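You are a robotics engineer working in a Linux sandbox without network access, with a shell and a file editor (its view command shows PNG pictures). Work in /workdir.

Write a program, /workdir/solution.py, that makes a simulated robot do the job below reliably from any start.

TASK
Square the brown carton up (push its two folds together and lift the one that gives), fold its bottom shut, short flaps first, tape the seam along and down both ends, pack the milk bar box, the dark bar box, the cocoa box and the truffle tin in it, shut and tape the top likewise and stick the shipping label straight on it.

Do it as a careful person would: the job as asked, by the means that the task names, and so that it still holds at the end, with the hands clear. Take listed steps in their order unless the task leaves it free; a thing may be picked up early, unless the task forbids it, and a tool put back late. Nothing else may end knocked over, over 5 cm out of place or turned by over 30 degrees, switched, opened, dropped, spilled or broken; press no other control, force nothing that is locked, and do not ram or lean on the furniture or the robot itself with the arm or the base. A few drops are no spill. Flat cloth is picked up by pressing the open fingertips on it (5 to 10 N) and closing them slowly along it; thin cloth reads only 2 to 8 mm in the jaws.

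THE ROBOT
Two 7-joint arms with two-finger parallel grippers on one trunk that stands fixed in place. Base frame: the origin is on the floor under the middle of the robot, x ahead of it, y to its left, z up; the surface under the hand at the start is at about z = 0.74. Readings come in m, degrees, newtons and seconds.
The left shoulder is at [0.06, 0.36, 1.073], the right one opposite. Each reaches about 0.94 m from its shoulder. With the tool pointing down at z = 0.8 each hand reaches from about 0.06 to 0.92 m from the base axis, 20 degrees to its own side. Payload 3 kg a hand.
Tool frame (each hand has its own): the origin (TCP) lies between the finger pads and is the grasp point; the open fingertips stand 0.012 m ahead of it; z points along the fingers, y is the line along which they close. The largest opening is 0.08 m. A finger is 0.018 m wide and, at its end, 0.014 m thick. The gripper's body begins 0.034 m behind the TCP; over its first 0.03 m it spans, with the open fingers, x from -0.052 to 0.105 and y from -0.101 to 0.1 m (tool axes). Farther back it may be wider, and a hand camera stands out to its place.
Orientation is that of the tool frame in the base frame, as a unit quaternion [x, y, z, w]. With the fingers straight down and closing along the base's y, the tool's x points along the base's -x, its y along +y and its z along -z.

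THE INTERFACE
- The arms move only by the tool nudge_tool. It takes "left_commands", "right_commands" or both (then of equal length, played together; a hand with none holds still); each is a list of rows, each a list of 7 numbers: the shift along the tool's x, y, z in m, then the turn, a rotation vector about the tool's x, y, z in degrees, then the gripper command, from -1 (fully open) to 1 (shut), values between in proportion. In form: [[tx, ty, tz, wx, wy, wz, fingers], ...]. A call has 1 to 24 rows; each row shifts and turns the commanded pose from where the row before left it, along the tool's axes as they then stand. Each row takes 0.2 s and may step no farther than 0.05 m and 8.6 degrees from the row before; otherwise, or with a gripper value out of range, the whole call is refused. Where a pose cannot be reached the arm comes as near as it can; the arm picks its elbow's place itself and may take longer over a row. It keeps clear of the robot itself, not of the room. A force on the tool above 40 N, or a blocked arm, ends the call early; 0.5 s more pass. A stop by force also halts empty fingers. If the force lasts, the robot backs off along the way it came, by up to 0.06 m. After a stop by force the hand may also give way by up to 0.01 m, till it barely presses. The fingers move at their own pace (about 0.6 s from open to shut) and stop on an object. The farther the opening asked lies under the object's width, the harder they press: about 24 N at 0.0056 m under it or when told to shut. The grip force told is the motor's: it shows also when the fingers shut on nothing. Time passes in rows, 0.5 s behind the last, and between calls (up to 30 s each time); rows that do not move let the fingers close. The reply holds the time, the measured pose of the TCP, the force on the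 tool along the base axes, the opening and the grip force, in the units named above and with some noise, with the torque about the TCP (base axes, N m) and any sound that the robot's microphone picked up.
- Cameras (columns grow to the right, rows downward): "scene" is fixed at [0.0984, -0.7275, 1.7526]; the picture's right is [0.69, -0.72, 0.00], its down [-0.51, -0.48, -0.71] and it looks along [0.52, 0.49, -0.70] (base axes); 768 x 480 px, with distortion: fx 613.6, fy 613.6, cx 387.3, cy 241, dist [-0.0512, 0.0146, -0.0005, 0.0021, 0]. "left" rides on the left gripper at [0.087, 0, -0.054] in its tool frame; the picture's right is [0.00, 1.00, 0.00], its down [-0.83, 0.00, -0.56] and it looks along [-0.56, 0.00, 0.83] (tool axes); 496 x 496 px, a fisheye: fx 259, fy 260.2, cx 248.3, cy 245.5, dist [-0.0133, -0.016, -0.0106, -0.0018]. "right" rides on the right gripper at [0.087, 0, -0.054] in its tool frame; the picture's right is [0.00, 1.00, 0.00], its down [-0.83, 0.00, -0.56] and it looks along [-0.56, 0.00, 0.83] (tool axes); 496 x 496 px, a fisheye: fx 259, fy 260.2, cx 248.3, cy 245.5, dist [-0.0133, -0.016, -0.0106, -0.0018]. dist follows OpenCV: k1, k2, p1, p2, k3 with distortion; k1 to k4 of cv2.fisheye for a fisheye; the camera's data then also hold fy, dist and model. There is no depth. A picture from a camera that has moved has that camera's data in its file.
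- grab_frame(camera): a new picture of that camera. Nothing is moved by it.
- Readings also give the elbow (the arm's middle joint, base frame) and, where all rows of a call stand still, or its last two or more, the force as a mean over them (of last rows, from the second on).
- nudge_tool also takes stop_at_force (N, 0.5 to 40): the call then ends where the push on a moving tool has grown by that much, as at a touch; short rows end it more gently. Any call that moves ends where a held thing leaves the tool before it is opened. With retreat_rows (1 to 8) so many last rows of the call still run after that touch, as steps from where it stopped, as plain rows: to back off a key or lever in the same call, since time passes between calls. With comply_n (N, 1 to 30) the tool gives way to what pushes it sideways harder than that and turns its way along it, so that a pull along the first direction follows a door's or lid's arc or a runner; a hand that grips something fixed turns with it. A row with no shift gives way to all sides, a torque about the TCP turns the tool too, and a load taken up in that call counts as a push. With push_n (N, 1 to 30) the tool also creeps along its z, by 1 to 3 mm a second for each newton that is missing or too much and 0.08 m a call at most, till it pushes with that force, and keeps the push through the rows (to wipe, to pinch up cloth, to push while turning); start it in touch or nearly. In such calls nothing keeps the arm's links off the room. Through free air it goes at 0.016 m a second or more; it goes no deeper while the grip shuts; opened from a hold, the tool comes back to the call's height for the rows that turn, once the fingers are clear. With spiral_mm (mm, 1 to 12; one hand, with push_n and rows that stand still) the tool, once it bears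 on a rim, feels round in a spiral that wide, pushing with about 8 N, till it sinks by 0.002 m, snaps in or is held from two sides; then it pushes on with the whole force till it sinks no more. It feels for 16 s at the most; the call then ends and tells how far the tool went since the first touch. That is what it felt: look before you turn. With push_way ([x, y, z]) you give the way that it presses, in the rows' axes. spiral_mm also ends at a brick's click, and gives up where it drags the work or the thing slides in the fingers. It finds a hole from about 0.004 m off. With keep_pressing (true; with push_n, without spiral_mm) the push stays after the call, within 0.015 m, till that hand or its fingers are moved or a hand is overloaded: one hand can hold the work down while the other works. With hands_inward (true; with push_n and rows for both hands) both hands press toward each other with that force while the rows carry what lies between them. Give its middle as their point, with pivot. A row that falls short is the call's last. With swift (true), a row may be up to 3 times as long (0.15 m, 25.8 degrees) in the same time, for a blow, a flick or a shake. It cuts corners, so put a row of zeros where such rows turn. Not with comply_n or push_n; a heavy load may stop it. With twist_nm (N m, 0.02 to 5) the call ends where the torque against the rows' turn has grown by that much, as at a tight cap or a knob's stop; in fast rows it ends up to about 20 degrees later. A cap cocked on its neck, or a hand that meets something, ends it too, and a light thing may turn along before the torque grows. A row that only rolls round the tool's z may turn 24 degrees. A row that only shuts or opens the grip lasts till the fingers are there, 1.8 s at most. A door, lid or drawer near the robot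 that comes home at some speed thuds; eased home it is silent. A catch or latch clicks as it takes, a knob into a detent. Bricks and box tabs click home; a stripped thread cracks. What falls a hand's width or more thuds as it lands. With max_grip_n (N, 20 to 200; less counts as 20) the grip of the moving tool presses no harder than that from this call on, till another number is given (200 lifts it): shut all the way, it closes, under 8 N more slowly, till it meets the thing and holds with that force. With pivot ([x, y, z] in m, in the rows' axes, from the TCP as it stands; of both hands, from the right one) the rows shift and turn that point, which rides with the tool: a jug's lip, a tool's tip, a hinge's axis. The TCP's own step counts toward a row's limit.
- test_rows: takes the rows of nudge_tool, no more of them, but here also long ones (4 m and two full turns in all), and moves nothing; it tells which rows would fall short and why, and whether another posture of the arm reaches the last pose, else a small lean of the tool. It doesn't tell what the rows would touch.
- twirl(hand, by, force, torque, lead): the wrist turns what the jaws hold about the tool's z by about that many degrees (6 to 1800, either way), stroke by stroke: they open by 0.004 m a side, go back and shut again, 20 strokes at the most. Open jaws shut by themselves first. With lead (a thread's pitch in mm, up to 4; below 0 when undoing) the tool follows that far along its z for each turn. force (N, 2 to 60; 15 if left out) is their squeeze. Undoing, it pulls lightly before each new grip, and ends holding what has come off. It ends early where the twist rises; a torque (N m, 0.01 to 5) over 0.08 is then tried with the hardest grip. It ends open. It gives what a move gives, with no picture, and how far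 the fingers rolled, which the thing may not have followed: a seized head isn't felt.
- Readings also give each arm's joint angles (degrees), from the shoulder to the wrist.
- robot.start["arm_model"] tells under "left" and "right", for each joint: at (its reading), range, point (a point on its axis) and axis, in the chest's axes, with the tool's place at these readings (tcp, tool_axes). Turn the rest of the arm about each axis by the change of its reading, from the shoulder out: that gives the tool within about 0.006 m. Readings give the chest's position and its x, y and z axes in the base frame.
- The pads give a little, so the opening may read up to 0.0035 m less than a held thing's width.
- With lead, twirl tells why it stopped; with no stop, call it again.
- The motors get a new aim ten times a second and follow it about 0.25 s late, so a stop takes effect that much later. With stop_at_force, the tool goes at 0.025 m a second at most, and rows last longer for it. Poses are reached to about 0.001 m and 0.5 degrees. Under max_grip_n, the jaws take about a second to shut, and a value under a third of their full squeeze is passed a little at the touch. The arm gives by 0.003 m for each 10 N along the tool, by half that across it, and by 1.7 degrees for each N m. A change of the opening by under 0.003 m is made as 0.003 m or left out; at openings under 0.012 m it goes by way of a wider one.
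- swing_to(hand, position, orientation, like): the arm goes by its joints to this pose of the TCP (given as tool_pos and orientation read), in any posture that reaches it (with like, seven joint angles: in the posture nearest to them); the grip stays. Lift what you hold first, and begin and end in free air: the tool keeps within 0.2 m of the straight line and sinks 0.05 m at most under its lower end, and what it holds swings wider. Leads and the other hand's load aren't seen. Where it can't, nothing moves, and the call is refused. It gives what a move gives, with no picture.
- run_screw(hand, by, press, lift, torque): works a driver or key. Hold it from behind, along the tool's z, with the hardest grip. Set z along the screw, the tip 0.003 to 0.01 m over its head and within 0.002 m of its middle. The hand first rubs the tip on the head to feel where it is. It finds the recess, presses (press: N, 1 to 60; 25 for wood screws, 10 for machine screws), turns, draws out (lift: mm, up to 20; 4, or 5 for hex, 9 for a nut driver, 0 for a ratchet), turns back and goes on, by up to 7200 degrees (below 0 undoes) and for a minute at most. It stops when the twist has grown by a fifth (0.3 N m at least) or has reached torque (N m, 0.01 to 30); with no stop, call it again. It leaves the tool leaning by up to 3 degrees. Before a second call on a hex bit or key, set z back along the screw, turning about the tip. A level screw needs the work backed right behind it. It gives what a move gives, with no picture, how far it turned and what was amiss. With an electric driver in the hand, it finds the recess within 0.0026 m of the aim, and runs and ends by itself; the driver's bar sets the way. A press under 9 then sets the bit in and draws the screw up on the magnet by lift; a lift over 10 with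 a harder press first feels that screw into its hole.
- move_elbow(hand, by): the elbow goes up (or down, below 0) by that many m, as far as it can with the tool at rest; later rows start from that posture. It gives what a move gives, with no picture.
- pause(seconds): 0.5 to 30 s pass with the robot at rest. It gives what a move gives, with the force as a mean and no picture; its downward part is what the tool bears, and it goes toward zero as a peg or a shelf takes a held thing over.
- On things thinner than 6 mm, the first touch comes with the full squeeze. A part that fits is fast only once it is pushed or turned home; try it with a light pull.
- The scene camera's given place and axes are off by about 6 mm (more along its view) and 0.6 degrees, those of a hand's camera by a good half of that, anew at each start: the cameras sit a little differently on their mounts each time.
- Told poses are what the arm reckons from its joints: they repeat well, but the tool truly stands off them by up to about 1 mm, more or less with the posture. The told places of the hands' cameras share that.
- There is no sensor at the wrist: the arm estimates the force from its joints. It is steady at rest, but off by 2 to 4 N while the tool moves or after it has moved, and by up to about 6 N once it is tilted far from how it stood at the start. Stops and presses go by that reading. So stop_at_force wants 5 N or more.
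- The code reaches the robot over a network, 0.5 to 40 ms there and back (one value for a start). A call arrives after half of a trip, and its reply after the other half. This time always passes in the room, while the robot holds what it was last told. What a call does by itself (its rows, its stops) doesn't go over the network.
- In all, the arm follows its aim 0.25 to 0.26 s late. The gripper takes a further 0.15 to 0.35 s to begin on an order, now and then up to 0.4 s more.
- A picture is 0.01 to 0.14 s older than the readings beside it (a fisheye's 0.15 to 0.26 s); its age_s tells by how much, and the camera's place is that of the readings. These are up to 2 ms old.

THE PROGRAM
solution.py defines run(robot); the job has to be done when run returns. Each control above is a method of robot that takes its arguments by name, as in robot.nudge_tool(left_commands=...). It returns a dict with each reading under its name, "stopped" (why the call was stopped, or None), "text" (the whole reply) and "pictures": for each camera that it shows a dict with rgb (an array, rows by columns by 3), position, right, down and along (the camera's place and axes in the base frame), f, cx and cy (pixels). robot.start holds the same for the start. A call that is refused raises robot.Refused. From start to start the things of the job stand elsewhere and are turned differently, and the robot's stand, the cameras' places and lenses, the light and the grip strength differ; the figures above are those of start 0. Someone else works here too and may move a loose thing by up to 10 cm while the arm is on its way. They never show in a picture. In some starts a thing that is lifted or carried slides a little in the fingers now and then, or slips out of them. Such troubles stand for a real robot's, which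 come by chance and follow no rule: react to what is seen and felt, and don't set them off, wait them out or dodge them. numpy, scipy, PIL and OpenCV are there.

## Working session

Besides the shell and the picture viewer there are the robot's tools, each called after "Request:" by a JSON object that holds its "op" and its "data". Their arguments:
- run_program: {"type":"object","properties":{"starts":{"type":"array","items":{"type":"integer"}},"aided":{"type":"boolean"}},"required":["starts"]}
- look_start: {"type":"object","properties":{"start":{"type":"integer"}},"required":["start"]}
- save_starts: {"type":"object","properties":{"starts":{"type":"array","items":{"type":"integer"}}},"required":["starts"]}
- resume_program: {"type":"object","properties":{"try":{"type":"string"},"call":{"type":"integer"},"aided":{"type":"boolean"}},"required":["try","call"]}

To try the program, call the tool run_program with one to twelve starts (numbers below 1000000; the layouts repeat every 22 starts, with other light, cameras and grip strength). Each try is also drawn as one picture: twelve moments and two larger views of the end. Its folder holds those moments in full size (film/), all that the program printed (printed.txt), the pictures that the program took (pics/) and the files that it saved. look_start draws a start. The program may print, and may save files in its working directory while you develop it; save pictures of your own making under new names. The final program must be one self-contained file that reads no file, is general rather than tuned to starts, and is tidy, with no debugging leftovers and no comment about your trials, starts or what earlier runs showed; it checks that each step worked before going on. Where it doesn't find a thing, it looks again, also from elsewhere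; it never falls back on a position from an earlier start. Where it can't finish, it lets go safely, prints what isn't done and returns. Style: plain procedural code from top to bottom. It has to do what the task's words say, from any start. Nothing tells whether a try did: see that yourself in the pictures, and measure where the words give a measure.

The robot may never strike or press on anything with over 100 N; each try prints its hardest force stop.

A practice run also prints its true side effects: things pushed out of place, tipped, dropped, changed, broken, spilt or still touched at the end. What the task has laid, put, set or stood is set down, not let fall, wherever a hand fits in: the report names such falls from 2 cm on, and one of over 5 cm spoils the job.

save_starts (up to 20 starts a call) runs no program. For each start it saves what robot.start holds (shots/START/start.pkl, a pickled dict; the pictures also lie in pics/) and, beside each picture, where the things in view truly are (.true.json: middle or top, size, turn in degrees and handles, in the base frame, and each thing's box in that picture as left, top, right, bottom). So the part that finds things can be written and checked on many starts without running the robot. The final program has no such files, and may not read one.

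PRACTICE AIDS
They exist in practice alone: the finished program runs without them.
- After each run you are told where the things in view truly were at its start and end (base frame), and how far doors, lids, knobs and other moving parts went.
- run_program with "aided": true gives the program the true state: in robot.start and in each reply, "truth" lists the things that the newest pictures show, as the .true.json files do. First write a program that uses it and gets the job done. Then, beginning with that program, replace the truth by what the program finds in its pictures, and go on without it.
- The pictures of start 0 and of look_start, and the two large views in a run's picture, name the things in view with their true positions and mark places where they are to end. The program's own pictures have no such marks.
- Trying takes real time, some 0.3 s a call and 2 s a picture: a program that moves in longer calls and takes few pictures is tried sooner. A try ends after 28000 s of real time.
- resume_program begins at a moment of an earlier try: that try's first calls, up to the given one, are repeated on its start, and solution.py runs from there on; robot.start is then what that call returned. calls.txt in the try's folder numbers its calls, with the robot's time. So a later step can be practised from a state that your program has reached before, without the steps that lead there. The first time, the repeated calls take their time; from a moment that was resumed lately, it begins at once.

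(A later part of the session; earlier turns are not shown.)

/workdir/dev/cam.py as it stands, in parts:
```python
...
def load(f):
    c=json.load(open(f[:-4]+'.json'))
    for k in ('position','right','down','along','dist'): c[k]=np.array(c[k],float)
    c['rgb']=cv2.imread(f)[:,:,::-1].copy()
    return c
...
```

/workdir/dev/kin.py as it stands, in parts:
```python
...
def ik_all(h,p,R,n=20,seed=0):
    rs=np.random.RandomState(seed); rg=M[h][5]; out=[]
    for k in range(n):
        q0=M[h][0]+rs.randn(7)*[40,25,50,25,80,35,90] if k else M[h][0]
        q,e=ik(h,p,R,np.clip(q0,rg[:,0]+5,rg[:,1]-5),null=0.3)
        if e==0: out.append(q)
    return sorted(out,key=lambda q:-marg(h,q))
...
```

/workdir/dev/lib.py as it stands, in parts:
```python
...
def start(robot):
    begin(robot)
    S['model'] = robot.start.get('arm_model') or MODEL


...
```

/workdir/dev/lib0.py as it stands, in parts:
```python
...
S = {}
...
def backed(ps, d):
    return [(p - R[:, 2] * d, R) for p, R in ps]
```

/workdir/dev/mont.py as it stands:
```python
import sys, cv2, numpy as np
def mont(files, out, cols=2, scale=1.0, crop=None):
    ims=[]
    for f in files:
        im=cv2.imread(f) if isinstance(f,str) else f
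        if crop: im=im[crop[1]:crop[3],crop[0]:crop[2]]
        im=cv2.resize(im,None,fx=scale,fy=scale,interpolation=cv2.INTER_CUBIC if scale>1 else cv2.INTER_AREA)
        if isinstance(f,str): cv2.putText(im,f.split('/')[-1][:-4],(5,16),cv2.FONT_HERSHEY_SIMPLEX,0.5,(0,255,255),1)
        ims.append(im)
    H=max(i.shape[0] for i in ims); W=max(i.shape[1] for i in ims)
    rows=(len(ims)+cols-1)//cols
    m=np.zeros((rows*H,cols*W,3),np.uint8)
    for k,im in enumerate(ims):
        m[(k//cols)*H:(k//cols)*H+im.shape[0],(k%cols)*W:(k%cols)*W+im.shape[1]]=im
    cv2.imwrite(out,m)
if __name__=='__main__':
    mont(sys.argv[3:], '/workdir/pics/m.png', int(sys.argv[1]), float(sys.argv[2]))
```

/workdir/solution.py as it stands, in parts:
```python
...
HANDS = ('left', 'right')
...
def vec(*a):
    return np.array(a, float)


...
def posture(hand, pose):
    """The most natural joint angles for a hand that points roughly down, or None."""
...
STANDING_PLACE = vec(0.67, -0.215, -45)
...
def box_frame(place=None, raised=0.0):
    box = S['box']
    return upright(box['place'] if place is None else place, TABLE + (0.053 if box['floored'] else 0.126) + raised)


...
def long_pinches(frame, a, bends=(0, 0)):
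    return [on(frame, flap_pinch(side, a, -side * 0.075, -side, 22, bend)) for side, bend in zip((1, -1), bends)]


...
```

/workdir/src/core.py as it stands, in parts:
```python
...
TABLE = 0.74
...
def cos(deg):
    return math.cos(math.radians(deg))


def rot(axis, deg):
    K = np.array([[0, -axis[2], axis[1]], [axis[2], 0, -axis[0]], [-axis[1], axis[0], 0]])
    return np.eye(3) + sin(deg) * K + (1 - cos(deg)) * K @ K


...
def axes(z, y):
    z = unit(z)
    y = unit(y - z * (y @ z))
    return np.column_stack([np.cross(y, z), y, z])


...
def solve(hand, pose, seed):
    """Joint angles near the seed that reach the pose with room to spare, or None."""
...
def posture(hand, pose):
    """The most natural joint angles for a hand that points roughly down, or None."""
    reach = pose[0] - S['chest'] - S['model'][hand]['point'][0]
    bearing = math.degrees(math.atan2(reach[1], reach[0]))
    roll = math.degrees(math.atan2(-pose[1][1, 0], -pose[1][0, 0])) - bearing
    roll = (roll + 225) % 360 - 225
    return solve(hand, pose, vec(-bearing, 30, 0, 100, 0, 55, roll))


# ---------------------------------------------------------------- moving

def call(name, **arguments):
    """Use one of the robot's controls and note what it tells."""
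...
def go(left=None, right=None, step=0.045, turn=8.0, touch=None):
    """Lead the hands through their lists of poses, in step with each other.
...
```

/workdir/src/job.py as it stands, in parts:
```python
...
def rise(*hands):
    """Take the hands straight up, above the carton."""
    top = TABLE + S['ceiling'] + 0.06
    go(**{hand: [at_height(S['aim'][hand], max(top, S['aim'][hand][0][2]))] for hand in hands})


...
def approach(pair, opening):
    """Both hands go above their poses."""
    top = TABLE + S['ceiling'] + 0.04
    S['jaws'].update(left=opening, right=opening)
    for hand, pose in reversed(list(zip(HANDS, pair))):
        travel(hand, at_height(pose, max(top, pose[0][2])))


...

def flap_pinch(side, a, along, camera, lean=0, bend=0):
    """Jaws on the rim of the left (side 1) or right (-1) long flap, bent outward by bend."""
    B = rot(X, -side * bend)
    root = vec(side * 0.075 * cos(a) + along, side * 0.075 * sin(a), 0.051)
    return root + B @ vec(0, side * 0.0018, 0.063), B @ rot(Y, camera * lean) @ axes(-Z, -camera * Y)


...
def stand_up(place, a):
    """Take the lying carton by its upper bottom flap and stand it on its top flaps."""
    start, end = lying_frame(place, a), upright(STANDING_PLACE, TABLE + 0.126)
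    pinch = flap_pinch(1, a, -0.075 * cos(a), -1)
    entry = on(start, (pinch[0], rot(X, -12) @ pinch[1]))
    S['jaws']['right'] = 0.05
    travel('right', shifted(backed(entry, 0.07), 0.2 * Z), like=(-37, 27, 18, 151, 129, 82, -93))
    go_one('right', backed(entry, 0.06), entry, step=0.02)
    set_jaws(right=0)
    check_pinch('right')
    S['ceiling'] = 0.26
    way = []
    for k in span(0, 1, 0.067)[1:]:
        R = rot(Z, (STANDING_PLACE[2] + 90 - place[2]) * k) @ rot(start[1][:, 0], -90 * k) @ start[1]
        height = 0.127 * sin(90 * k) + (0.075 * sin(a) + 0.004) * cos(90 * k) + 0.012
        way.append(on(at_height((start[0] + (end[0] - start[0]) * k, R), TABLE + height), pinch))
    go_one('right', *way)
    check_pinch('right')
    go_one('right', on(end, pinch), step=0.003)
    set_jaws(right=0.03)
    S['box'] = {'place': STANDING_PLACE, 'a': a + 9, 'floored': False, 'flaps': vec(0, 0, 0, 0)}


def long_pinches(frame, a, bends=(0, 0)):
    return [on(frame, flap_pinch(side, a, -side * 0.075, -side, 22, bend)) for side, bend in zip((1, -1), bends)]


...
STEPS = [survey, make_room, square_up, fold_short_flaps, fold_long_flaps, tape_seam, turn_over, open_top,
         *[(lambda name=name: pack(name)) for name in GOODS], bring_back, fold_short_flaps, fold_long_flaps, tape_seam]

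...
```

```bash
cd /workdir; for f in truthfind devlog devrun mk dry; do echo "#### $f"; cat src/$f.py; done; echo; cat dev/sv.py; cat dev/cam.py
```

```text
#### truthfind


def picture(hand):
    return call('grab_frame', camera=hand)['pictures'][hand]


def calibrate(views):
    pass


def find_edges(view):
    return 0.575, 0.27


def find_flat(views):
    t = TRUTH['brown carton']
    return vec(*t['centre'][:2], t['yaw'] + 90)


def find_lying(views, guess):
    t = TRUTH['brown carton']
    return vec(*t['centre'][:2], t['yaw'] + 90), TRUTH['brown carton left wall']['now']


def find_box(views, guess):
    t, k = TRUTH['brown carton'], TRUTH['brown carton back wall']
    c = (vec(*t['centre']) + vec(*k['centre'])) / 2
    log('carton', c, t['yaw'], t['tilt'], tflaps())
    return dict(guess, place=vec(c[0], c[1], (t['yaw'] + 90) % 180 - 90), a=180 - k['now'])


def find_good(views, name, guess=None):
    t = TRUTH[name]
    return vec(*t['centre'][:2], t['yaw'])


def find_gun(views, guess=None):
    t = TRUTH['red tape gun']
    return vec(*t['centre'][:2], t['yaw'])


def find_label(views, guess=None):
    t = TRUTH['shipping label']
    return vec(*t['centre'][:2], (t['yaw'] + 180) % 180 - 90)
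#### devlog

np.set_printoptions(precision=3, suppress=True, linewidth=170)
TRUTH = {}


def log_reply(r):
    for t in r.get('truth', []) or []:
        TRUTH[t['name']] = dict(t, t=S['reply']['time_s'])
    S['calls'] = S.get('calls', 0) + 1
    for l in r['text'].split('\n'):
        if 'out of reach' in l or l.startswith('stopped') or ('heard' in l and 'rip' not in l):
            print('   #%d >> %s' % (S['calls'] - 1, l[:150]))
    for h in HANDS:
        if h + '_joint angles' in r and 'model' in S:
            q = np.array(r[h + '_joint angles']); rg = S['model'][h]['range']
            m = np.minimum(q - rg[:, 0], rg[:, 1] - q)
            key = (h, int(np.argmin(m)), S.get('phase'))
            if m.min() < 6 and key not in S.setdefault('warned', set()):
                S['warned'].add(key); print('   #%d LIMIT' % (S['calls'] - 1), h, np.round(q).astype(int).tolist())


def log(*a):
    print('#%d' % (S['calls'] - 1), *a)


def tflaps():
    t = S['reply']['time_s']
    sh = lambda n: ''.join('K' if w == 'back' else w[0].upper() for w in n.split()[2:4])
    return ' '.join('%s=%.0f' % (sh(n), v['now']) for n, v in sorted(TRUTH.items()) if 'now' in v and t - v['t'] < 3 and 'KW' != sh(n) != 'RW')


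def dev(h, R=np.eye(3)):
    p, Q = S['aim'][h]
    return 'dp%s dr%s F%s g%.1f/%.0f' % (np.round(R.T @ (S['at'][h][0] - p) * 1000, 1), np.round(R.T @ Q @ turn_between(Q, S['at'][h][1]), 1), np.round(R.T @ reading(h, 'force')).astype(int), reading(h, 'finger_gap') * 1e3, reading(h, 'finger_force'))
#### devrun


def dev_run(steps):
    import pickle, traceback
    first = 0
    if RESUME:
        first, state = pickle.loads(RESUME)
        S.update(state['S']); TRUTH.update(state['T'])
    for i, step in enumerate(steps):
        if i < first or i >= LAST:
            continue
        S['phase'] = i
        keep = {k: v for k, v in S.items() if k not in ('robot', 'reply', 'at', 'model', 'warned')}
        pickle.dump((i, {'S': keep, 'T': TRUTH}), open('state%02d.pkl' % i, 'wb'))
        log('=== step', i, step.__name__, 't=%.0f' % S['reply']['time_s'])
        try:
            step()
        except Trouble:
            print(traceback.format_exc()[-700:])
            picture('scene'); picture('left'); picture('right'); log(tflaps(), reading('left', 'joint angles'), reading('right', 'joint angles'))
            return
    keep = {k: v for k, v in S.items() if k not in ('robot', 'reply', 'at', 'model', 'warned')}
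    pickle.dump((min(LAST, len(steps)), {'S': keep, 'T': TRUTH}), open('state%02d.pkl' % min(LAST, len(steps)), 'wb'))
#### mk
"""mk.py truth|vision [last] [run step] [extra.py] : build solution.py"""
import sys,glob,pickle
a=sys.argv[1:]
extra=[x for x in a if x.endswith('.py')]; a=[x for x in a if not x.endswith('.py')]
last=int(a[1]) if len(a)>1 else 99
res=b''
if len(a)>3:
    f=glob.glob('/workdir/runs/%s*/**/state%02d.pkl'%(a[2],int(a[3])),recursive=True)[0]; res=open(f,'rb').read()
    print('resume',f.split('/')[3],'call',pickle.loads(res)[1]['S']['calls']-1)
m=pickle.load(open('/workdir/shots/11/start.pkl','rb'))['arm_model']
src=lambda n:open('/workdir/src/'+n).read()
s=src('core.py')+src('devlog.py')+src('truthfind.py' if a[0]=='truth' else 'vision.py')+src('job.py')+src('devrun.py')+''.join(src(x) for x in extra)+'\nLAST = %d\nRESUME = %r\nMODEL = %r\n'%(last,res,m)
open('/workdir/solution.py','w').write(s)
compile(s,'s','exec')
#### dry
"""kinematic dry run of solution.py"""
import sys,pickle,os,numpy as np,runpy,time
sys.path.insert(0,'/workdir/dev')
import kin,lay
from scipy.spatial.transform import Rotation as Rot
os.makedirs('/tmp/dry',exist_ok=True); os.chdir('/tmp/dry')
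G={}; exec(compile(open('/workdir/solution.py').read(),'solution.py','exec'),G)
s=int(sys.argv[1]); st=pickle.load(open('/workdir/shots/%d/start.pkl'%s,'rb')); T=lay.truth(s)
T.setdefault('red tape gun',dict(name='red tape gun',centre=[0.78,-0.6,0.769],yaw=0))
T.setdefault('brown carton',dict(name='brown carton',centre=[0.72,-0.2,0.769],yaw=-90))
class R:
    class Refused(Exception): pass
    def __init__(s):
        s.q={h:np.array(st[h+'_joint angles']) for h in('left','right')}; s.p={h:(np.array(st[h+'_tool_pos']),Rot.from_quat(st[h+'_orientation']).as_matrix()) for h in s.q}
        s.g={h:0.08 for h in s.q}; s.t=0; s.start=dict(s.rep(),**{k:st[k] for k in('arm_model','chest position')},truth=list(T.values())); s.n=0
    def rep(s,text='heard: rip snap'):
        r=dict(stopped=None,text='heard: rip',time_s=s.t)
        for h in s.q: r.update({h+'_tool_pos':s.p[h][0].tolist(),h+'_orientation':Rot.from_matrix(s.p[h][1]).as_quat().tolist(),h+'_force':[0,0,0],h+'_wrist_torque':[0,0,0],h+'_finger_gap':s.g[h],h+'_finger_force':0,h+'_joint angles':s.q[h].tolist()})
        return r
    def nudge_tool(s,**k):
        for h in s.q:
            for r in k.get(h+'_commands',[]):
                assert np.linalg.norm(r[:3])<=0.05 and np.linalg.norm(r[3:6])<=8.6
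                p,Q=s.p[h]; s.p[h]=(p+Q@r[:3],Q@Rot.from_rotvec(np.radians(r[3:6])).as_matrix()); s.t+=0.2
                q,e=kin.ik(h,*s.p[h],s.q[h],it=30,margin=1); 
                if e>0.002: 
                    f=sys._getframe(1); n=[]
                    while f and len(n)<6: n.append('%s:%d'%(f.f_code.co_name,f.f_lineno)); f=f.f_back
                    n=[x for x in n if x.split(':')[0] not in('call','go','go_one','go_both')][:2]
                    if (h,n)!=getattr(s,'lastw',0): print('   !! short',h,'%.3f'%e,n,np.round(s.p[h][0],3),np.round(q).astype(int).tolist())
                    s.lastw=(h,n)
                s.q[h]=q; g=(1-r[6])*0.04
                if g==0:
                    names=[];f=sys._getframe(1)
                    while f: names.append(f.f_code.co_name); loc=f.f_locals if f.f_code.co_name=='take_good' else None; g=loc['width'] if loc else g; f=f.f_back
                    g=g or (0.022 if 'take_gun' in names else 0.0032)
                s.g[h]=g
        return s.rep()
    def swing_to(s,hand,position,orientation,like): s.q[hand]=np.array(like); return s.rep()
    def pause(s,seconds): return s.rep()
    def grab_frame(s,camera): return dict(stopped=None,text='',pictures={camera:None})
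flats=[0]
def ff(v):
    flats[0]+=1; t=T['brown carton']
    return np.array([*t['centre'][:2],t['yaw']+90]) if flats[0]<3 else G['FLAT_PLACE']
G.update(find_flat=ff,find_lying=lambda v,g:g,find_box=lambda v,g:g)
fg=G['find_good']; G['find_good']=lambda v,n,g=None: fg(v,n) if g is None else g
G['find_edges']=lambda v:EDG.get(s,(0.54,0.36))
EDG={8:(0.53,0.27),14:(0.53,0.33),2:(0.575,0.42)}
t=time.time(); G['run'](R()); print('cpu',time.time()-t)

import mont,glob,cv2,sys
run=sys.argv[1]; sel=sys.argv[2]; box=[int(a) for a in sys.argv[3:6]] or [220,100,330]
f=[x for x in sorted(glob.glob('/workdir/runs/%s*/pics/*.png'%run),key=lambda x:int(x.split('/')[-1].split('_')[0]))]
f=[f[int(i)] for i in sel.split(',') if i] if ',' in sel else f[-int(sel):]
n=len(f); ims=[]
for x in f:
    im=cv2.imread(x)
    if 'scene' in x: im=im[box[1]:box[1]+box[2],box[0]:box[0]+box[2]]
    im=cv2.resize(im,(400,400),interpolation=cv2.INTER_AREA if im.shape[0]>400 else cv2.INTER_CUBIC)
    cv2.putText(im,x.split('/')[-1][:-4],(5,16),cv2.FONT_HERSHEY_SIMPLEX,0.5,(0,255,255),1)
    ims.append(im)
mont.mont(ims,'/workdir/pics/m.png',min(n,3) if n!=4 else 2)
import json, numpy as np, cv2
def load(f):
    c=json.load(open(f[:-4]+'.json'))
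    for k in ('position','right','down','along','dist'): c[k]=np.array(c[k],float)
    c['rgb']=cv2.imread(f)[:,:,::-1].copy()
    return c
def project(c,P):
    d=np.asarray(P,float)-c['position']
    x,y,z=d@c['right'],d@c['down'],d@c['along']
    k=c['dist']
    if c['model']=='fisheye':
        r=np.hypot(x,y)+1e-12; t=np.arctan2(r,z); t2=t*t
        s=t*(1+t2*(k[0]+t2*(k[1]+t2*(k[2]+t2*k[3]))))/r
        u,v=x*s,y*s
        bad=t>1.25
    else:
        bad=z<0.02; z=np.maximum(z,0.02)
        a,b=x/z,y/z; r2=a*a+b*b; s=1+r2*(k[0]+r2*(k[1]+r2*k[4]))
        u=a*s+2*k[2]*a*b+k[3]*(r2+2*a*a); v=b*s+k[2]*(r2+2*b*b)+2*k[3]*a*b
        bad=bad|(r2>2)
    return np.stack([np.where(bad,-1e3,c['f']*u+c['cx']),np.where(bad,-1e3,c['fy']*v+c['cy'])],-1)
def ray(c,uv):
    uv=np.asarray(uv,float)
    u=(uv[...,0]-c['cx'])/c['f']; v=(uv[...,1]-c['cy'])/c['fy']; k=c['dist']
    if c['model']=='fisheye':
        r=np.hypot(u,v)+1e-12; t=r.copy()
        for _ in range(12):
            t2=t*t; t=np.minimum(r/(1+t2*(k[0]+t2*(k[1]+t2*(k[2]+t2*k[3])))),1.4)
        x,y,z=np.sin(t)*u/r,np.sin(t)*v/r,np.cos(t)
    else:
        a,b=u.copy(),v.copy()
        for _ in range(10):
            r2=a*a+b*b; s=1+r2*(k[0]+r2*(k[1]+r2*k[4]))
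            a,b=(u-2*k[2]*a*b-k[3]*(r2+2*a*a))/s,(v-k[2]*(r2+2*b*b)-2*k[3]*a*b)/s
        n=np.sqrt(a*a+b*b+1); x,y,z=a/n,b/n,1/n
    return x[...,None]*c['right']+y[...,None]*c['down']+z[...,None]*c['along']
def hit(c,uv,p0,n=(0,0,1)):
    d=ray(c,uv); n=np.array(n,float)
    t=((np.asarray(p0)-c['position'])@n)/(d@n)
    return c['position']+d*t[...,None]
def ortho(c,o,ax,ay,xr,yr,res,grid=0.0,gamma=1.0):
    xs=np.arange(xr[0],xr[1],res); ys=np.arange(yr[1],yr[0],-res)
    P=np.asarray(o)+xs[None,:,None]*np.asarray(ax)+ys[:,None,None]*np.asarray(ay)
    uv=project(c,P).astype(np.float32)
    im=cv2.remap(c['rgb'],uv[...,0],uv[...,1],cv2.INTER_CUBIC)[:,:,::-1].copy()
    im=(255*(im/255.)**gamma).astype(np.uint8)
    if grid:
        ov=im.copy()
        for x in np.arange(np.ceil(xr[0]/grid),xr[1]/grid)*grid:
            u=int(round((x-xr[0])/res)); cv2.line(ov,(u,0),(u,im.shape[0]),(255,255,0),1)
            cv2.putText(im,'%d'%round(x*1000),(u+1,12),cv2.FONT_HERSHEY_SIMPLEX,0.4,(0,255,255),1);cv2.putText(ov,'%d'%round(x*1000),(u+1,12),cv2.FONT_HERSHEY_SIMPLEX,0.4,(0,255,255),1)
        for y in np.arange(np.ceil(yr[0]/grid),yr[1]/grid)*grid:
            v=int(round((yr[1]-y)/res)); cv2.line(ov,(0,v),(im.shape[1],v),(255,255,0),1)
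            cv2.putText(im,'%d'%round(y*1000),(1,v-2),cv2.FONT_HERSHEY_SIMPLEX,0.4,(0,255,255),1);cv2.putText(ov,'%d'%round(y*1000),(1,v-2),cv2.FONT_HERSHEY_SIMPLEX,0.4,(0,255,255),1)
        im=cv2.addWeighted(im,0.7,ov,0.3,0)
    return im
def tri(cs,uvs):
    A=np.zeros((3,3));b=np.zeros(3)
    for c,uv in zip(cs,uvs):
        d=ray(c,np.array(uv,float)); Q=np.eye(3)-np.outer(d,d); A+=Q; b+=Q@c['position']
    return np.linalg.solve(A,b)
```

```bash
cd /workdir; python3 src/mk.py truth; python3 src/dry.py 3 2>&1 | tail -30; cat dev/kin.py; sed -n 1,200p dev/e16.py; python3 -c "
import pickle
m=pickle.load(open('/workdir/shots/11/start.pkl','rb'))['arm_model']
print(m['right']['range']); print(m['left']['range'])"
```

```text
#18 === step 1 make_room t=15
#18 move milk bar box [ 0.61   0.017 29.   ] -> [ 0.603  0.06  29.   ]
#33 move dark bar box [ 0.746 -0.005 20.   ] -> [ 0.743  0.225 20.   ]
#46 move cocoa box [   0.723    0.105 -116.   ] -> [   0.72     0.107 -206.   ]
#62 astray []
#62 === step 2 square_up t=63
#67 flat [ 0.738 -0.21   7.   ]
#76 flat [ 0.655 -0.215  0.   ]
#92 lying [ 0.68 -0.22 30.  ] 41
e "solution.py", line 1003, in dev_run
    step()
    ~~~~^^
  File "solution.py", line 966, in square_up
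    set_square()
    ~~~~~~~~~~^^
  File "solution.py", line 492, in set_square
    pinch_long_flaps()
    ~~~~~~~~~~~~~~~~^^
  File "solution.py", line 461, in pinch_long_flaps
    approach([backed(pose, 0.05) for pose in pair], 0.04)
    ~~~~~~~~^^^^^^^^^^^^^^^^^^^^^^^^^^^^^^^^^^^^^^^^^^^^^
  File "solution.py", line 359, in approach
    travel(hand, at_height(pose, max(top, pose[0][2])))
    ~~~~~~^^^^^^^^^^^^^^^^^^^^^^^^^^^^^^^^^^^^^^^^^^^^^
  File "solution.py", line 204, in travel
    raise Trouble('the %s arm cannot reach a pose' % hand)
Trouble: the right arm cannot reach a pose

#107  [30.745  7.689 12.745 98.074 -1.576 66.435 -1.213] [-12.363 -20.963   8.796 128.82    9.961  66.943 -52.516]
cpu 1.0701868534088135
import pickle, numpy as np, math
from scipy.spatial.transform import Rotation as Rot
AM = pickle.load(open('/workdir/shots/0/start.pkl','rb'))['arm_model']
CH = np.array([0,0,1.073])
def rv(a,t):
    K=np.array([[0,-a[2],a[1]],[a[2],0,-a[0]],[-a[1],a[0],0]])
    return np.eye(3)+math.sin(t)*K+(1-math.cos(t))*K@K
M={}
for h in AM:
    m=AM[h]; ax=np.array(m['axis']); ax/=np.linalg.norm(ax,axis=1)[:,None]
    M[h]=(np.array(m['at']),np.array(m['point']),ax,np.array(m['tcp']),Rot.from_matrix(np.array(m['tool_axes']).T).as_matrix(),np.array(m['range']))
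def fk(h,q):
    at,pt,ax,tcp,ta,rg=M[h]
    R=np.eye(3); t=np.zeros(3); P=[];A=[]
    for i in range(7):
        P.append(R@pt[i]+t+CH); A.append(R@ax[i])
        Ri=rv(ax[i],math.radians(q[i]-at[i]))
        t=t+R@(pt[i]-Ri@pt[i]); R=R@Ri
    return R@tcp+t+CH,R@ta,np.array(P),np.array(A)
def ik(h,p,R,q0,it=80,margin=3,null=0.0):
    rg=M[h][5]; q=np.array(q0,float); lo,hi=rg[:,0]+margin,rg[:,1]-margin
    for k in range(it):
        pp,RR,P,A=fk(h,q)
        e=np.r_[p-pp,0.3*Rot.from_matrix(R@RR.T).as_rotvec()]
        if np.linalg.norm(e)<2e-4 and (null==0 or k>20): return q,0.0
        J=np.vstack([np.cross(A,pp-P).T,0.3*A.T])
        free=np.ones(7,bool)
        for _ in range(3):
            Jf=J*free
            Ji=Jf.T@np.linalg.inv(Jf@Jf.T+2e-4*np.eye(6))
            dq=Ji@e
            if null and k<20:
                z=-(q-(lo+hi)/2)/(hi-lo)*2; z=np.sign(z)*np.abs(z)**3*null
                dq+=(np.eye(7)-Ji@Jf)@(z*free)
            dq=np.degrees(dq); s=np.abs(dq).max()
            if s>12: dq*=12/s
            bad=((q+dq<lo)&(q<=lo+1e-6))|((q+dq>hi)&(q>=hi-1e-6))
            if not (bad&free).any(): break
            free&=~bad
        q=np.clip(q+dq,lo,hi)
    return q,float(np.linalg.norm(e))
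def marg(h,q):
    rg=M[h][5]; return float(np.minimum(q-rg[:,0],rg[:,1]-q).min())
def ik_all(h,p,R,n=20,seed=0):
    rs=np.random.RandomState(seed); rg=M[h][5]; out=[]
    for k in range(n):
        q0=M[h][0]+rs.randn(7)*[40,25,50,25,80,35,90] if k else M[h][0]
        q,e=ik(h,p,R,np.clip(q0,rg[:,0]+5,rg[:,1]-5),null=0.3)
        if e==0: out.append(q)
    return sorted(out,key=lambda q:-marg(h,q))
def follow(h,poses,q0):
    qs=[];q=q0;worst=0
    for p,R in poses:
        q,e=ik(h,p,R,q,null=0.05); qs.append(q); worst=max(worst,e)
    return np.array(qs),worst
def interp(a,b,n=8):
    rv_=Rot.from_matrix(a[1].T@b[1]).as_rotvec()
    return [(a[0]+(b[0]-a[0])*k/n,a[1]@Rot.from_rotvec(rv_*k/n).as_matrix()) for k in range(1,n+1)]
def check(h,P,n=10,m=8,q0=None):
    path=[P[0]]
    for a,b in zip(P,P[1:]): path+=interp(a,b,m)
    best=None
    for q in ([np.array(q0,float)] if q0 is not None else ik_all(h,*P[0],n=n)[:4]):
        qs,w=follow(h,path,q)
        mm=min(marg(h,x) for x in qs); jump=np.abs(np.diff(qs,axis=0)).max() if len(qs)>1 else 0
        if best is None or (w>0,jump>35,-mm)<best[0]: best=((w>0,jump>35,-mm),w,mm,jump,qs)
    if best is None: return 'none'
    return 'w%.3f m%.0f j%.0f %s %s'%(best[1],best[2],best[3],np.round(best[4][0]).astype(int).tolist(),np.round(best[4][-1]).astype(int).tolist())

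def run(robot):
    begin(robot)
    F = standing(V(0.670, -0.2245), 45)
    two = lambda a, F=F, **k: [on(F, *flap_pinch(1, a, -0.075, lean=22, **k)), on(F, *flap_pinch(-1, a, 0.075, lean=22, **k))]
    (pl, RL), (pr, RR) = two(50.3)
    move(right=[(pr + Z * 0.07, S['right'][1])], tag=None)
    swing('right', pr - RR[:, 2] * 0.06, RR, like=[0, 20, 0, 100, 0, 50, -120])
    move(left=[(pl - RL[:, 2] * 0.06, RL, gap(0.03))], tag='over')
    both([[(pl, RL), (pr, RR)]], step=0.02, tag='in')
    S['grip'] = {'left': 1, 'right': 1}
    both([two(50.3)] * 5, tag='grip'); see()
    G = (F[0] + Z * 0.004, F[1])
    a0 = 50.3
    for a1 in (100, 130, 145, 155, 165):
        both([two(a, G) for a in np.linspace(a0, a1, max(4, int((a1 - a0) / 3)))], tag=None); see(a1)
        a0 = a1
    robot.pause(seconds=10)
    both([two(a, G) for a in np.linspace(a0, 88, 22)] + [two(88)], tag=None); see(88)
    S['grip'] = {'left': gap(0.06), 'right': gap(0.06)}
    both([two(88)] * 5, tag=None); see('open')
[[-164.0, 164.0], [-99.0, 99.0], [-164.0, 164.0], [6.0, 174.0], [-164.0, 164.0], [-33.0, 179.0], [-209.0, 119.0]]
[[-164.0, 164.0], [-99.0, 99.0], [-164.0, 164.0], [6.0, 174.0], [-164.0, 164.0], [-33.0, 179.0], [-209.0, 119.0]]
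```

View /workdir/start0/pics/000_scene.png

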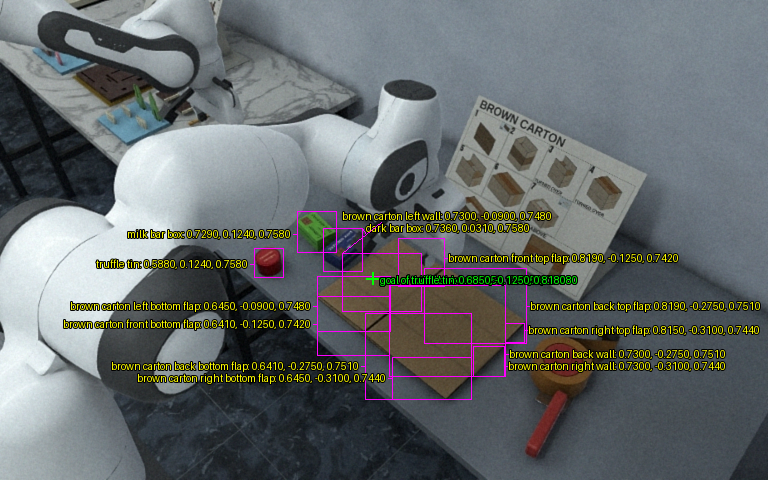

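```bash
cd /workdir; cat > /tmp/t1.py <<'E'
import pickle,numpy as np,sys
sys.path.insert(0,'/workdir/dev')
import kin
G={}; exec(open('/workdir/solution.py').read(),G); globals().update(G)
st=pickle.load(open('/workdir/shots/3/start.pkl','rb'))
S.update(chest=vec(*st['chest position']),model={h:{k:np.array(v) for k,v in st['arm_model'][h].items()} for h in HANDS})
S['box']={'place':STANDING_PLACE,'a':50,'floored':False,'flaps':vec(0,0,0,0)}
for a in (50,90,135):
  pair=long_pinches(box_frame(),a)
  for h,p in zip(HANDS,pair):
    for b in (0,0.05):
        pp=backed(p,b); print(a,h,pp[0],pp[1][:,0],posture(h,pp), [np.round(q) for q in kin.ik_all(h,*pp,n=6)[:2]])
E
python3 /tmp/t1.py; grep -n "def flap_pinch" -A12 dev/lib0.py; grep -n "def standing" -A5 dev/lib0.py
```

```text
50 left [ 0.693 -0.154  0.98 ] [-0.656  0.656 -0.375] [37.904 43.773  1.215 73.833  2.369 40.541 -7.882] [array([39., 44., -0., 74.,  4., 41., -9.]), array([ 46.,  44., -11.,  74.,  14.,  41., -14.])]
50 left [ 0.68  -0.141  1.026] [-0.656  0.656 -0.375] [37.703 36.944  1.19  78.478  2.511 42.733 -7.998] [array([37., 37.,  2., 78.,  1., 43., -7.]), array([ 49.,  38., -14.,  78.,  15.,  44., -15.])]
50 right [ 0.647 -0.276  0.98 ] [ 0.656 -0.656 -0.375] None [array([ -10.,   22.,   15.,  102.,   12.,   72., -135.]), array([ -12.,   22.,   18.,  102.,   11.,   71., -135.])]
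50 right [ 0.66  -0.289  1.026] [ 0.656 -0.656 -0.375] None [array([ -13.,   22.,   17.,   96.,   10.,   79., -135.]), array([ -10.,   21.,   14.,   95.,   12.,   79., -135.])]
90 left [ 0.671 -0.108  0.98 ] [-0.656  0.656 -0.375] [ 35.54   34.519   1.867  89.612   3.516  34.132 -10.654] [array([ 36.,  35.,   2.,  90.,   4.,  34., -11.]), array([ 47.,  35., -12.,  89.,  16.,  35., -18.])]
90 left [ 0.658 -0.094  1.026] [-0.656  0.656 -0.375] [ 35.342  27.991   1.753  93.07    3.74   37.214 -10.81 ] [array([32., 28.,  5., 93.,  1., 37., -9.]), array([23., 29., 16., 93., -7., 37., -5.])]
90 right [ 0.669 -0.322  0.98 ] [ 0.656 -0.656 -0.375] None [array([ -16.,   26.,   18.,   96.,    8.,   75., -137.]), array([ -14.,   26.,   15.,   96.,   10.,   75., -138.])]
90 right [ 0.682 -0.336  1.026] [ 0.656 -0.656 -0.375] None [array([ -15.,   26.,   16.,   89.,    9.,   82., -137.]), array([ -13.,   26.,   14.,   89.,   10.,   82., -138.])]
135 left [ 0.618 -0.086  0.98 ] [-0.656  0.656 -0.375] [ 36.675  25.161   1.886 104.993   3.668  28.043  -9.673] [array([  1.,  33.,  42., 103., -32.,  32.,  13.]), array([ 51.,  26., -13., 105.,  16.,  29., -18.])]
135 left [ 0.605 -0.072  1.026] [-0.656  0.656 -0.375] [ 36.635  18.54    1.636 107.716   3.894  31.951  -9.819] [array([ -6.,  27.,  49., 106., -29.,  36.,  11.]), array([ 54.,  19., -17., 107.,  15.,  33., -17.])]
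135 right [ 0.722 -0.344  0.98 ] [ 0.656 -0.656 -0.375] None [array([ -16.,   36.,   17.,   80.,    5.,   81., -137.]), array([  10.,   37.,  -18.,   79.,   24.,   85., -147.])]
135 right [ 0.735 -0.358  1.026] [ 0.656 -0.656 -0.375] None [array([ -15.,   38.,   16.,   70.,    5.,   89., -137.]), array([  12.,   39.,  -25.,   69.,   28.,   94., -148.])]
231:def flap_pinch(side, a, u, lean=0, cam=None, depth=0.012, bend=0):
232-    """carton frame; side +1 back flap, -1 front flap; u along the flap from its middle; bend>0 outward"""
233-    a = math.radians(a)
234-    hinge = V(side * 0.075 * math.cos(a) + u, side * 0.075 * math.sin(a), 0.051)
235-    B = rot(X, -side * bend)
236-    cam = cam or (1 if u > 0 else -1)
237-    R = rot(Y, cam * lean) @ frame(-Z, -cam * Y)
238-    return hinge + B @ V(0, side * 0.0018, 0.075 - depth), B @ R
239-
240-
241-def flaps(tag=''):
242-    T = S['truth']; f = S['fresh']
243-    sh = lambda n: ''.join('K' if w == 'back' else w[0].upper() for w in n.split()[2:4])
222:def standing(xy, yaw):
223-    G = rot(Z, yaw)
224-    return V(xy[0], xy[1], 0.74 + 0.126), np.column_stack([-G[:, 1], G[:, 0], Z])
225-
226-
227-def on(F, p, R):
```

```bash
cd /workdir; python3 - <<'E'
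s=open('src/core.py').read()
old=s[s.index("    reach = pose[0] - S['chest']"):s.index("\n\n# ---------------------------------------------------------------- moving")]
new='''    mirror = 1 if hand == 'left' else -1
    reach = pose[0] - S['chest'] - S['model'][hand]['point'][0]
    bearing = mirror * math.degrees(math.atan2(reach[1], reach[0]))
    roll = mirror * math.degrees(math.atan2(-pose[1][1, 0], -pose[1][0, 0])) - bearing
    return solve(hand, pose, vec(-bearing, 30, 0, 100, 0, 55, (roll + 225) % 360 - 225))
'''
s=s.replace(old,new); open('src/core.py','w').write(s)
E
python3 src/mk.py truth; python3 src/dry.py 3 2>&1 | tail -50
```

```text
#173   roll 0.055 press 0.0010 dp[-0.  0. -0.] dr[-0. -0. -0.] F[0 0 0] g3.2/0 False
#174   roll 0.076 press 0.0010 dp[-0.  0. -0.] dr[-0. -0. -0.] F[0 0 0] g3.2/0 False
#175   roll 0.096 press 0.0010 dp[-0.  0. -0.] dr[-0. -0. -0.] F[0 0 0] g3.2/0 False
#178 side hold dp[ 0. -0. -0.] dr[-0. -0.  0.] F[0 0 0] g60.0/0
#179   roll 0.117 press 0.0010 dp[-0.  0. -0.] dr[-0. -0. -0.] F[0 0 0] g3.2/0 False
#180   roll 0.138 press 0.0010 dp[-0.  0. -0.] dr[-0. -0. -0.] F[0 0 0] g3.2/0 False
#181   roll 0.158 press 0.0010 dp[-0.  0. -0.] dr[-0. -0. -0.] F[0 0 0] g3.2/0 False
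#182   roll 0.179 press 0.0010 dp[-0.  0. -0.] dr[-0. -0. -0.] F[0 0 0] g3.2/0 False
#183   roll 0.200 press 0.0010 dp[-0.  0. -0.] dr[-0. -0. -0.] F[0 0 0] g3.2/0 False
#184   roll 0.220 press 0.0010 dp[-0.  0. -0.] dr[-0. -0. -0.] F[0 0 0] g3.2/0 False
#185   roll 0.241 press 0.0010 dp[-0.  0. -0.] dr[-0. -0. -0.] F[0 0 0] g3.2/0 False
   #186 LIMIT right [-20, -17, 45, 170, 147, 76, -62]
#188   roll 0.280 press 0.0020 dp[-0.  0. -0.] dr[-0. -0. -0.] F[0 0 0] g3.2/0 False
#189   roll 0.301 press 0.0020 dp[-0.  0. -0.] dr[-0. -0. -0.] F[0 0 0] g3.2/0 False
#190   roll 0.322 press 0.0020 dp[-0.  0. -0.] dr[-0. -0. -0.] F[0 0 0] g3.2/0 False
#200 cut 58.0 heard: ripheard: ripheard: ripheard: ripheard: ripheard: ripheard: ripheard: rip
#217 === step 6 turn_over t=304
#221 clamp dp[ 0. -0. -0.] dr[0. 0. 0.] F[0 0 0] g80.0/0 dp[-0.  0. -0.] dr[-0. -0. -0.] F[0 0 0] g80.0/0
#233 === step 7 open_top t=351
   #240 LIMIT right [-70, 74, 62, 110, 19, 54, -208]
#260 === step 8 <lambda> t=404
#272 placed milk bar box True dp[ 0. -0. -0.] dr[0. 0. 0.] F[0 0 0] g3.2/0 [0.61, 0.017, 0.758] 0 
#275     [0.61, 0.017, 0.758] 0
#280 === step 9 <lambda> t=419
#293 placed dark bar box True dp[ 0. -0. -0.] dr[ 0.  0. -0.] F[0 0 0] g3.2/0 [0.746, -0.005, 0.758] 0 
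#296     [0.746, -0.005, 0.758] 0
#301 === step 10 <lambda> t=444
#316 placed cocoa box True dp[ 0. -0. -0.] dr[ 0. -0.  0.] F[0 0 0] g3.2/0 [0.723, 0.105, 0.758] 0 
#319     [0.723, 0.105, 0.758] 0
#324 === step 11 <lambda> t=474
#337 placed truffle tin True dp[ 0. -0. -0.] dr[ 0. -0.  0.] F[0 0 0] g3.2/0 [0.61, 0.19, 0.758] 0 
#340     [0.61, 0.19, 0.758] 0
#345 === step 12 bring_back t=499
#358 === step 13 fold_short_flaps t=520
Traceback (most recent call last):
  File "solution.py", line 1003, in dev_run
    step()
    ~~~~^^
  File "solution.py", line 523, in fold_short_flaps
    approach(pair(start, 0.012), 0.05)
    ~~~~~~~~^^^^^^^^^^^^^^^^^^^^^^^^^^
  File "solution.py", line 359, in approach
    travel(hand, at_height(pose, max(top, pose[0][2])))
    ~~~~~~^^^^^^^^^^^^^^^^^^^^^^^^^^^^^^^^^^^^^^^^^^^^^
  File "solution.py", line 204, in travel
    raise Trouble('the %s arm cannot reach a pose' % hand)
Trouble: the right arm cannot reach a pose

#361  [ 41.178   9.684  -0.507 105.96    0.827  56.381  -4.728] [ 18.724 -16.252 -17.851 134.896   0.721  54.816 -44.098]
cpu 2.5769145488739014
```

```bash
cd /workdir; sed -i 's/for name in GOODS\], bring_back, fold_short_flaps, fold_long_flaps, tape_seam\]/for name in GOODS], fold_short_flaps, bring_back, fold_long_flaps, tape_seam]/' src/job.py; python3 src/mk.py truth; python3 src/dry.py 3 2>&1 | grep -v roll | tail -60
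```

```text
#0 === step 0 survey t=0
#18 === step 1 make_room t=15
#18 move milk bar box [ 0.61   0.017 29.   ] -> [ 0.603  0.06  29.   ]
#33 move dark bar box [ 0.746 -0.005 20.   ] -> [ 0.743  0.225 20.   ]
#46 move cocoa box [   0.723    0.105 -116.   ] -> [   0.72     0.107 -206.   ]
#62 astray []
#62 === step 2 square_up t=63
#67 flat [ 0.738 -0.21   7.   ]
#76 flat [ 0.655 -0.215  0.   ]
#92 lying [ 0.68 -0.22 30.  ] 41
   #115 LIMIT right [-35, 45, 27, 87, 42, 80, -204]
#124 === step 3 fold_short_flaps t=183
#135 === step 4 fold_long_flaps t=209
   !! short left 0.009 ['rise:337', 'watch:342'] [ 0.706 -0.134  1.06 ] [27, 58, 17, 34, 2, 83, -72]
#151 === step 5 tape_seam t=233
#156 gun grip dp[-0.  0. -0.] dr[-0. -0. -0.] F[0 0 0] g22.0/0
#164 hold dp[ 0. -0. -0.] dr[-0. -0.  0.] F[0 0 0] g30.0/0
#167  {'name': 'red tape gun', 'centre': [0.78, -0.6, 0.769], 'yaw': 0, 't': 0} [ 0.847 -0.253  1.013]
#178 side hold dp[ 0. -0. -0.] dr[-0. -0.  0.] F[0 0 0] g60.0/0
   #186 LIMIT right [-20, -17, 45, 170, 147, 76, -62]
#200 cut 58.0 heard: ripheard: ripheard: ripheard: ripheard: ripheard: ripheard: ripheard: rip
#217 === step 6 turn_over t=304
#221 clamp dp[ 0. -0. -0.] dr[0. 0. 0.] F[0 0 0] g80.0/0 dp[-0.  0. -0.] dr[-0. -0. -0.] F[0 0 0] g80.0/0
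#233 === step 7 open_top t=351
   #240 LIMIT right [-70, 74, 62, 110, 19, 54, -208]
#260 === step 8 <lambda> t=404
#272 placed milk bar box True dp[ 0. -0. -0.] dr[0. 0. 0.] F[0 0 0] g3.2/0 [0.61, 0.017, 0.758] 0 
#275     [0.61, 0.017, 0.758] 0
#280 === step 9 <lambda> t=419
#293 placed dark bar box True dp[ 0. -0. -0.] dr[ 0.  0. -0.] F[0 0 0] g3.2/0 [0.746, -0.005, 0.758] 0 
#296     [0.746, -0.005, 0.758] 0
#301 === step 10 <lambda> t=444
#316 placed cocoa box True dp[ 0. -0. -0.] dr[ 0. -0.  0.] F[0 0 0] g3.2/0 [0.723, 0.105, 0.758] 0 
#319     [0.723, 0.105, 0.758] 0
#324 === step 11 <lambda> t=474
#337 placed truffle tin True dp[ 0. -0. -0.] dr[ 0. -0.  0.] F[0 0 0] g3.2/0 [0.61, 0.19, 0.758] 0 
#340     [0.61, 0.19, 0.758] 0
#345 === step 12 fold_short_flaps t=499
#356 === step 13 bring_back t=529
#369 === step 14 fold_long_flaps t=550
#385 === step 15 tape_seam t=575
#391 gun grip dp[-0.  0. -0.] dr[ 0. -0. -0.] F[0 0 0] g22.0/0
#399 hold dp[ 0. -0. -0.] dr[ 0. -0.  0.] F[0 0 0] g30.0/0
#402  {'name': 'red tape gun', 'centre': [0.78, -0.6, 0.769], 'yaw': 0, 't': 0} [ 0.847 -0.253  0.94 ]
#413 side hold dp[ 0. -0. -0.] dr[ 0. -0.  0.] F[0 0 0] g60.0/0
#435 cut 58.0 heard: ripheard: ripheard: ripheard: ripheard: ripheard: ripheard: ripheard: rip
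cpu 2.93715500831604
```

```bash
cd /workdir; python3 - <<'E'
s=open('src/job.py').read()
s=s.replace('''def flap_pinch(side, a, along, camera, lean=0, bend=0):''','''def flap_pinch(side, a, along, lean=0, bend=0):''')
s=s.replace("B @ rot(Y, camera * lean) @ axes(-Z, -camera * Y)","B @ rot(Y, lean) @ axes(-Z, Y)")
s=s.replace("flap_pinch(1, a, -0.075 * cos(a), -1)","flap_pinch(1, a, -0.075 * cos(a))")
s=s.replace("flap_pinch(side, a, -side * 0.075, -side, 22, bend)","flap_pinch(side, a, -side * 0.075, -side * 22, bend)")
s=s.replace("top = TABLE + S['ceiling'] + 0.06\n    go(","top = TABLE + S['ceiling'] + 0.04\n    go(")
open('src/job.py','w').write(s)
E
python3 src/mk.py truth; python3 src/dry.py 3 2>&1 | grep  "LIMIT\|short \|Trouble"
```

```text
   !! short left 0.005 ['rise:337', 'watch:342'] [ 0.706 -0.134  1.04 ] [29, 62, 16, 29, 3, 84, -73]
   #187 LIMIT right [-8, -14, 31, 170, 145, 74, -66]
```

Request:
{"op": "run_program", "data": {"starts": [3], "aided": true}}

```text
start 3: the program ran to its end; ended at 145 s after 97 calls; force stops 0; side effects: none; picture: runs/046_start3/film.png
truly, at the start (base frame, m): brown carton middle [0.738, -0.21, 0.742], turned -83.0 degrees; milk bar box middle [0.61, 0.017, 0.758], turned 29.0 degrees; brown carton inside top [0.694, -0.216, 0.818], turned -83.0 degrees; dark bar box middle [0.746, -0.005, 0.758], turned 20.0 degrees; cocoa box middle [0.723, 0.105, 0.758], turned -116.0 degrees; truffle tin middle [0.61, 0.19, 0.758], turned 12.0 degrees; shipping label middle [0.869, 0.136, 0.815], turned -94.0 degrees; brown carton left bottom flap middle [0.649, -0.186, 0.748], turned to 0.0 degrees (shut 90.0, open 0.0); brown carton front bottom flap middle [0.65, -0.222, 0.742], turned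 to 0.0 degrees (shut 90.0, open 0.0); brown carton left wall middle [0.734, -0.176, 0.748], turned to 2.0 degrees (shut 90.0, open 0.0); brown carton back bottom flap middle [0.669, -0.37, 0.751], turned to 0.0 degrees (shut 90.0, open 0.0); brown carton back wall middle [0.757, -0.359, 0.751], turned to 178.0 degrees (shut 90.0, open 0.0); brown carton right bottom flap middle [0.677, -0.405, 0.744], turned to -0.0 degrees (shut 90.0, open 0.0); brown carton left top flap middle [0.818, -0.165, 0.748], turned to 0.0 degrees (shut 90.0, open 0.0); brown carton right wall middle [0.762, -0.394, 0.744], turned to 2.0 degrees (shut 90.0, open 0.0); brown carton front top flap middle [0.826, -0.199, 0.742], turned to 0.0 degrees (shut 90.0, open 0.0)
truly, at the end (base frame, m): brown carton middle [0.305, -0.202, 0.011], turned -98.0 degrees; milk bar box middle [0.615, 0.06, 0.758], turned 89.0 degrees; dark bar box middle [0.714, 0.206, 0.758], turned -10.0 degrees; cocoa box middle [0.738, 0.083, 0.758], turned 154.0 degrees; truffle tin middle [0.61, 0.19, 0.758], turned 12.0 degrees; shipping label middle [0.869, 0.136, 0.815], turned -94.0 degrees
truly, parts that move: brown carton left bottom flap turns from 90 (shut) to 0 (open) degrees: 0 at the start, 0 to 0 on the way, 0 at the end; brown carton front bottom flap turns from 90 (shut) to 0 (open) degrees: 0 at the start, 0 to 0 on the way, 0 at the end; brown carton left wall turns from 90 (shut) to 0 (open) degrees: 2 at the start, 2 to 2 on the way, 2 at the end; brown carton back bottom flap turns from 90 (shut) to 0 (open) degrees: 0 at the start, 0 to 0 on the way, 0 at the end; brown carton back wall turns from 90 (shut) to 0 (open) degrees: 178 at the start, 178 to 178 on the way, 178 at the end; brown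 carton right bottom flap turns from 90 (shut) to 0 (open) degrees: -0 at the start, -0 to -0 on the way, -0 at the end; brown carton left top flap turns from 90 (shut) to 0 (open) degrees: 0 at the start, 0 to 0.4 on the way, 0.4 at the end; brown carton right wall turns from 90 (shut) to 0 (open) degrees: 2 at the start, 2 to 2 on the way, 2 at the end
#0 === step 0 survey t=0
#18 === step 1 make_room t=22
#18 move milk bar box [ 0.61   0.017 29.   ] -> [ 0.615  0.06  89.   ]
   #28 >> stopped in row 1 (left hand): the force on the tool changed by as much as was asked; the commanded pose now lies on the row's line, as far along as th
#33 move dark bar box [ 0.746 -0.005 20.   ] -> [  0.713   0.206 -10.   ]
   #43 >> stopped in row 1 (left hand): the force on the tool changed by as much as was asked; the commanded pose now lies on the row's line, as far along as th
#48 move cocoa box [   0.723    0.105 -116.   ] -> [   0.738    0.084 -206.   ]
#62 astray []
#62 === step 2 square_up t=103
#67 flat [ 0.738 -0.21   7.   ]
   #70 >> stopped in row 1 (right hand): the force on the tool changed by as much as was asked; the commanded pose now lies on the row's line, as far along as t
#76 flat [ 0.738 -0.21   7.   ]
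   #79 >> stopped in row 1 (right hand): the force on the tool changed by as much as was asked; the commanded pose now lies on the row's line, as far along as t
#85 flat [ 0.738 -0.21   7.   ]
   #90 >> heard: thud
#94 flat [ 0.305 -0.202 -8.   ]
Traceback (most recent call last):
  File "solution.py", line 1003, in dev_run
    step()
    ~~~~^^
  File "solution.py", line 961, in square_up
    open_flat(place_flat(), 0.0165)
              ~~~~~~~~~~^^
  File "solution.py", line 375, in place_flat
    travel('right', press(flat, 0.12))
    ~~~~~~^^^^^^^^^^^^^^^^^^^^^^^^^^^^
  File "solution.py", line 204, in travel
    raise Trouble('the %s arm cannot reach a pose' % hand)
<run_path>.Trouble: the right arm cannot reach a pose

#97  [51.4 20.7 -8.2 90.8  3.8 61.  -2.6] [-10.3 -12.    1.9 131.7   8.2  55.5 -58.2]
```

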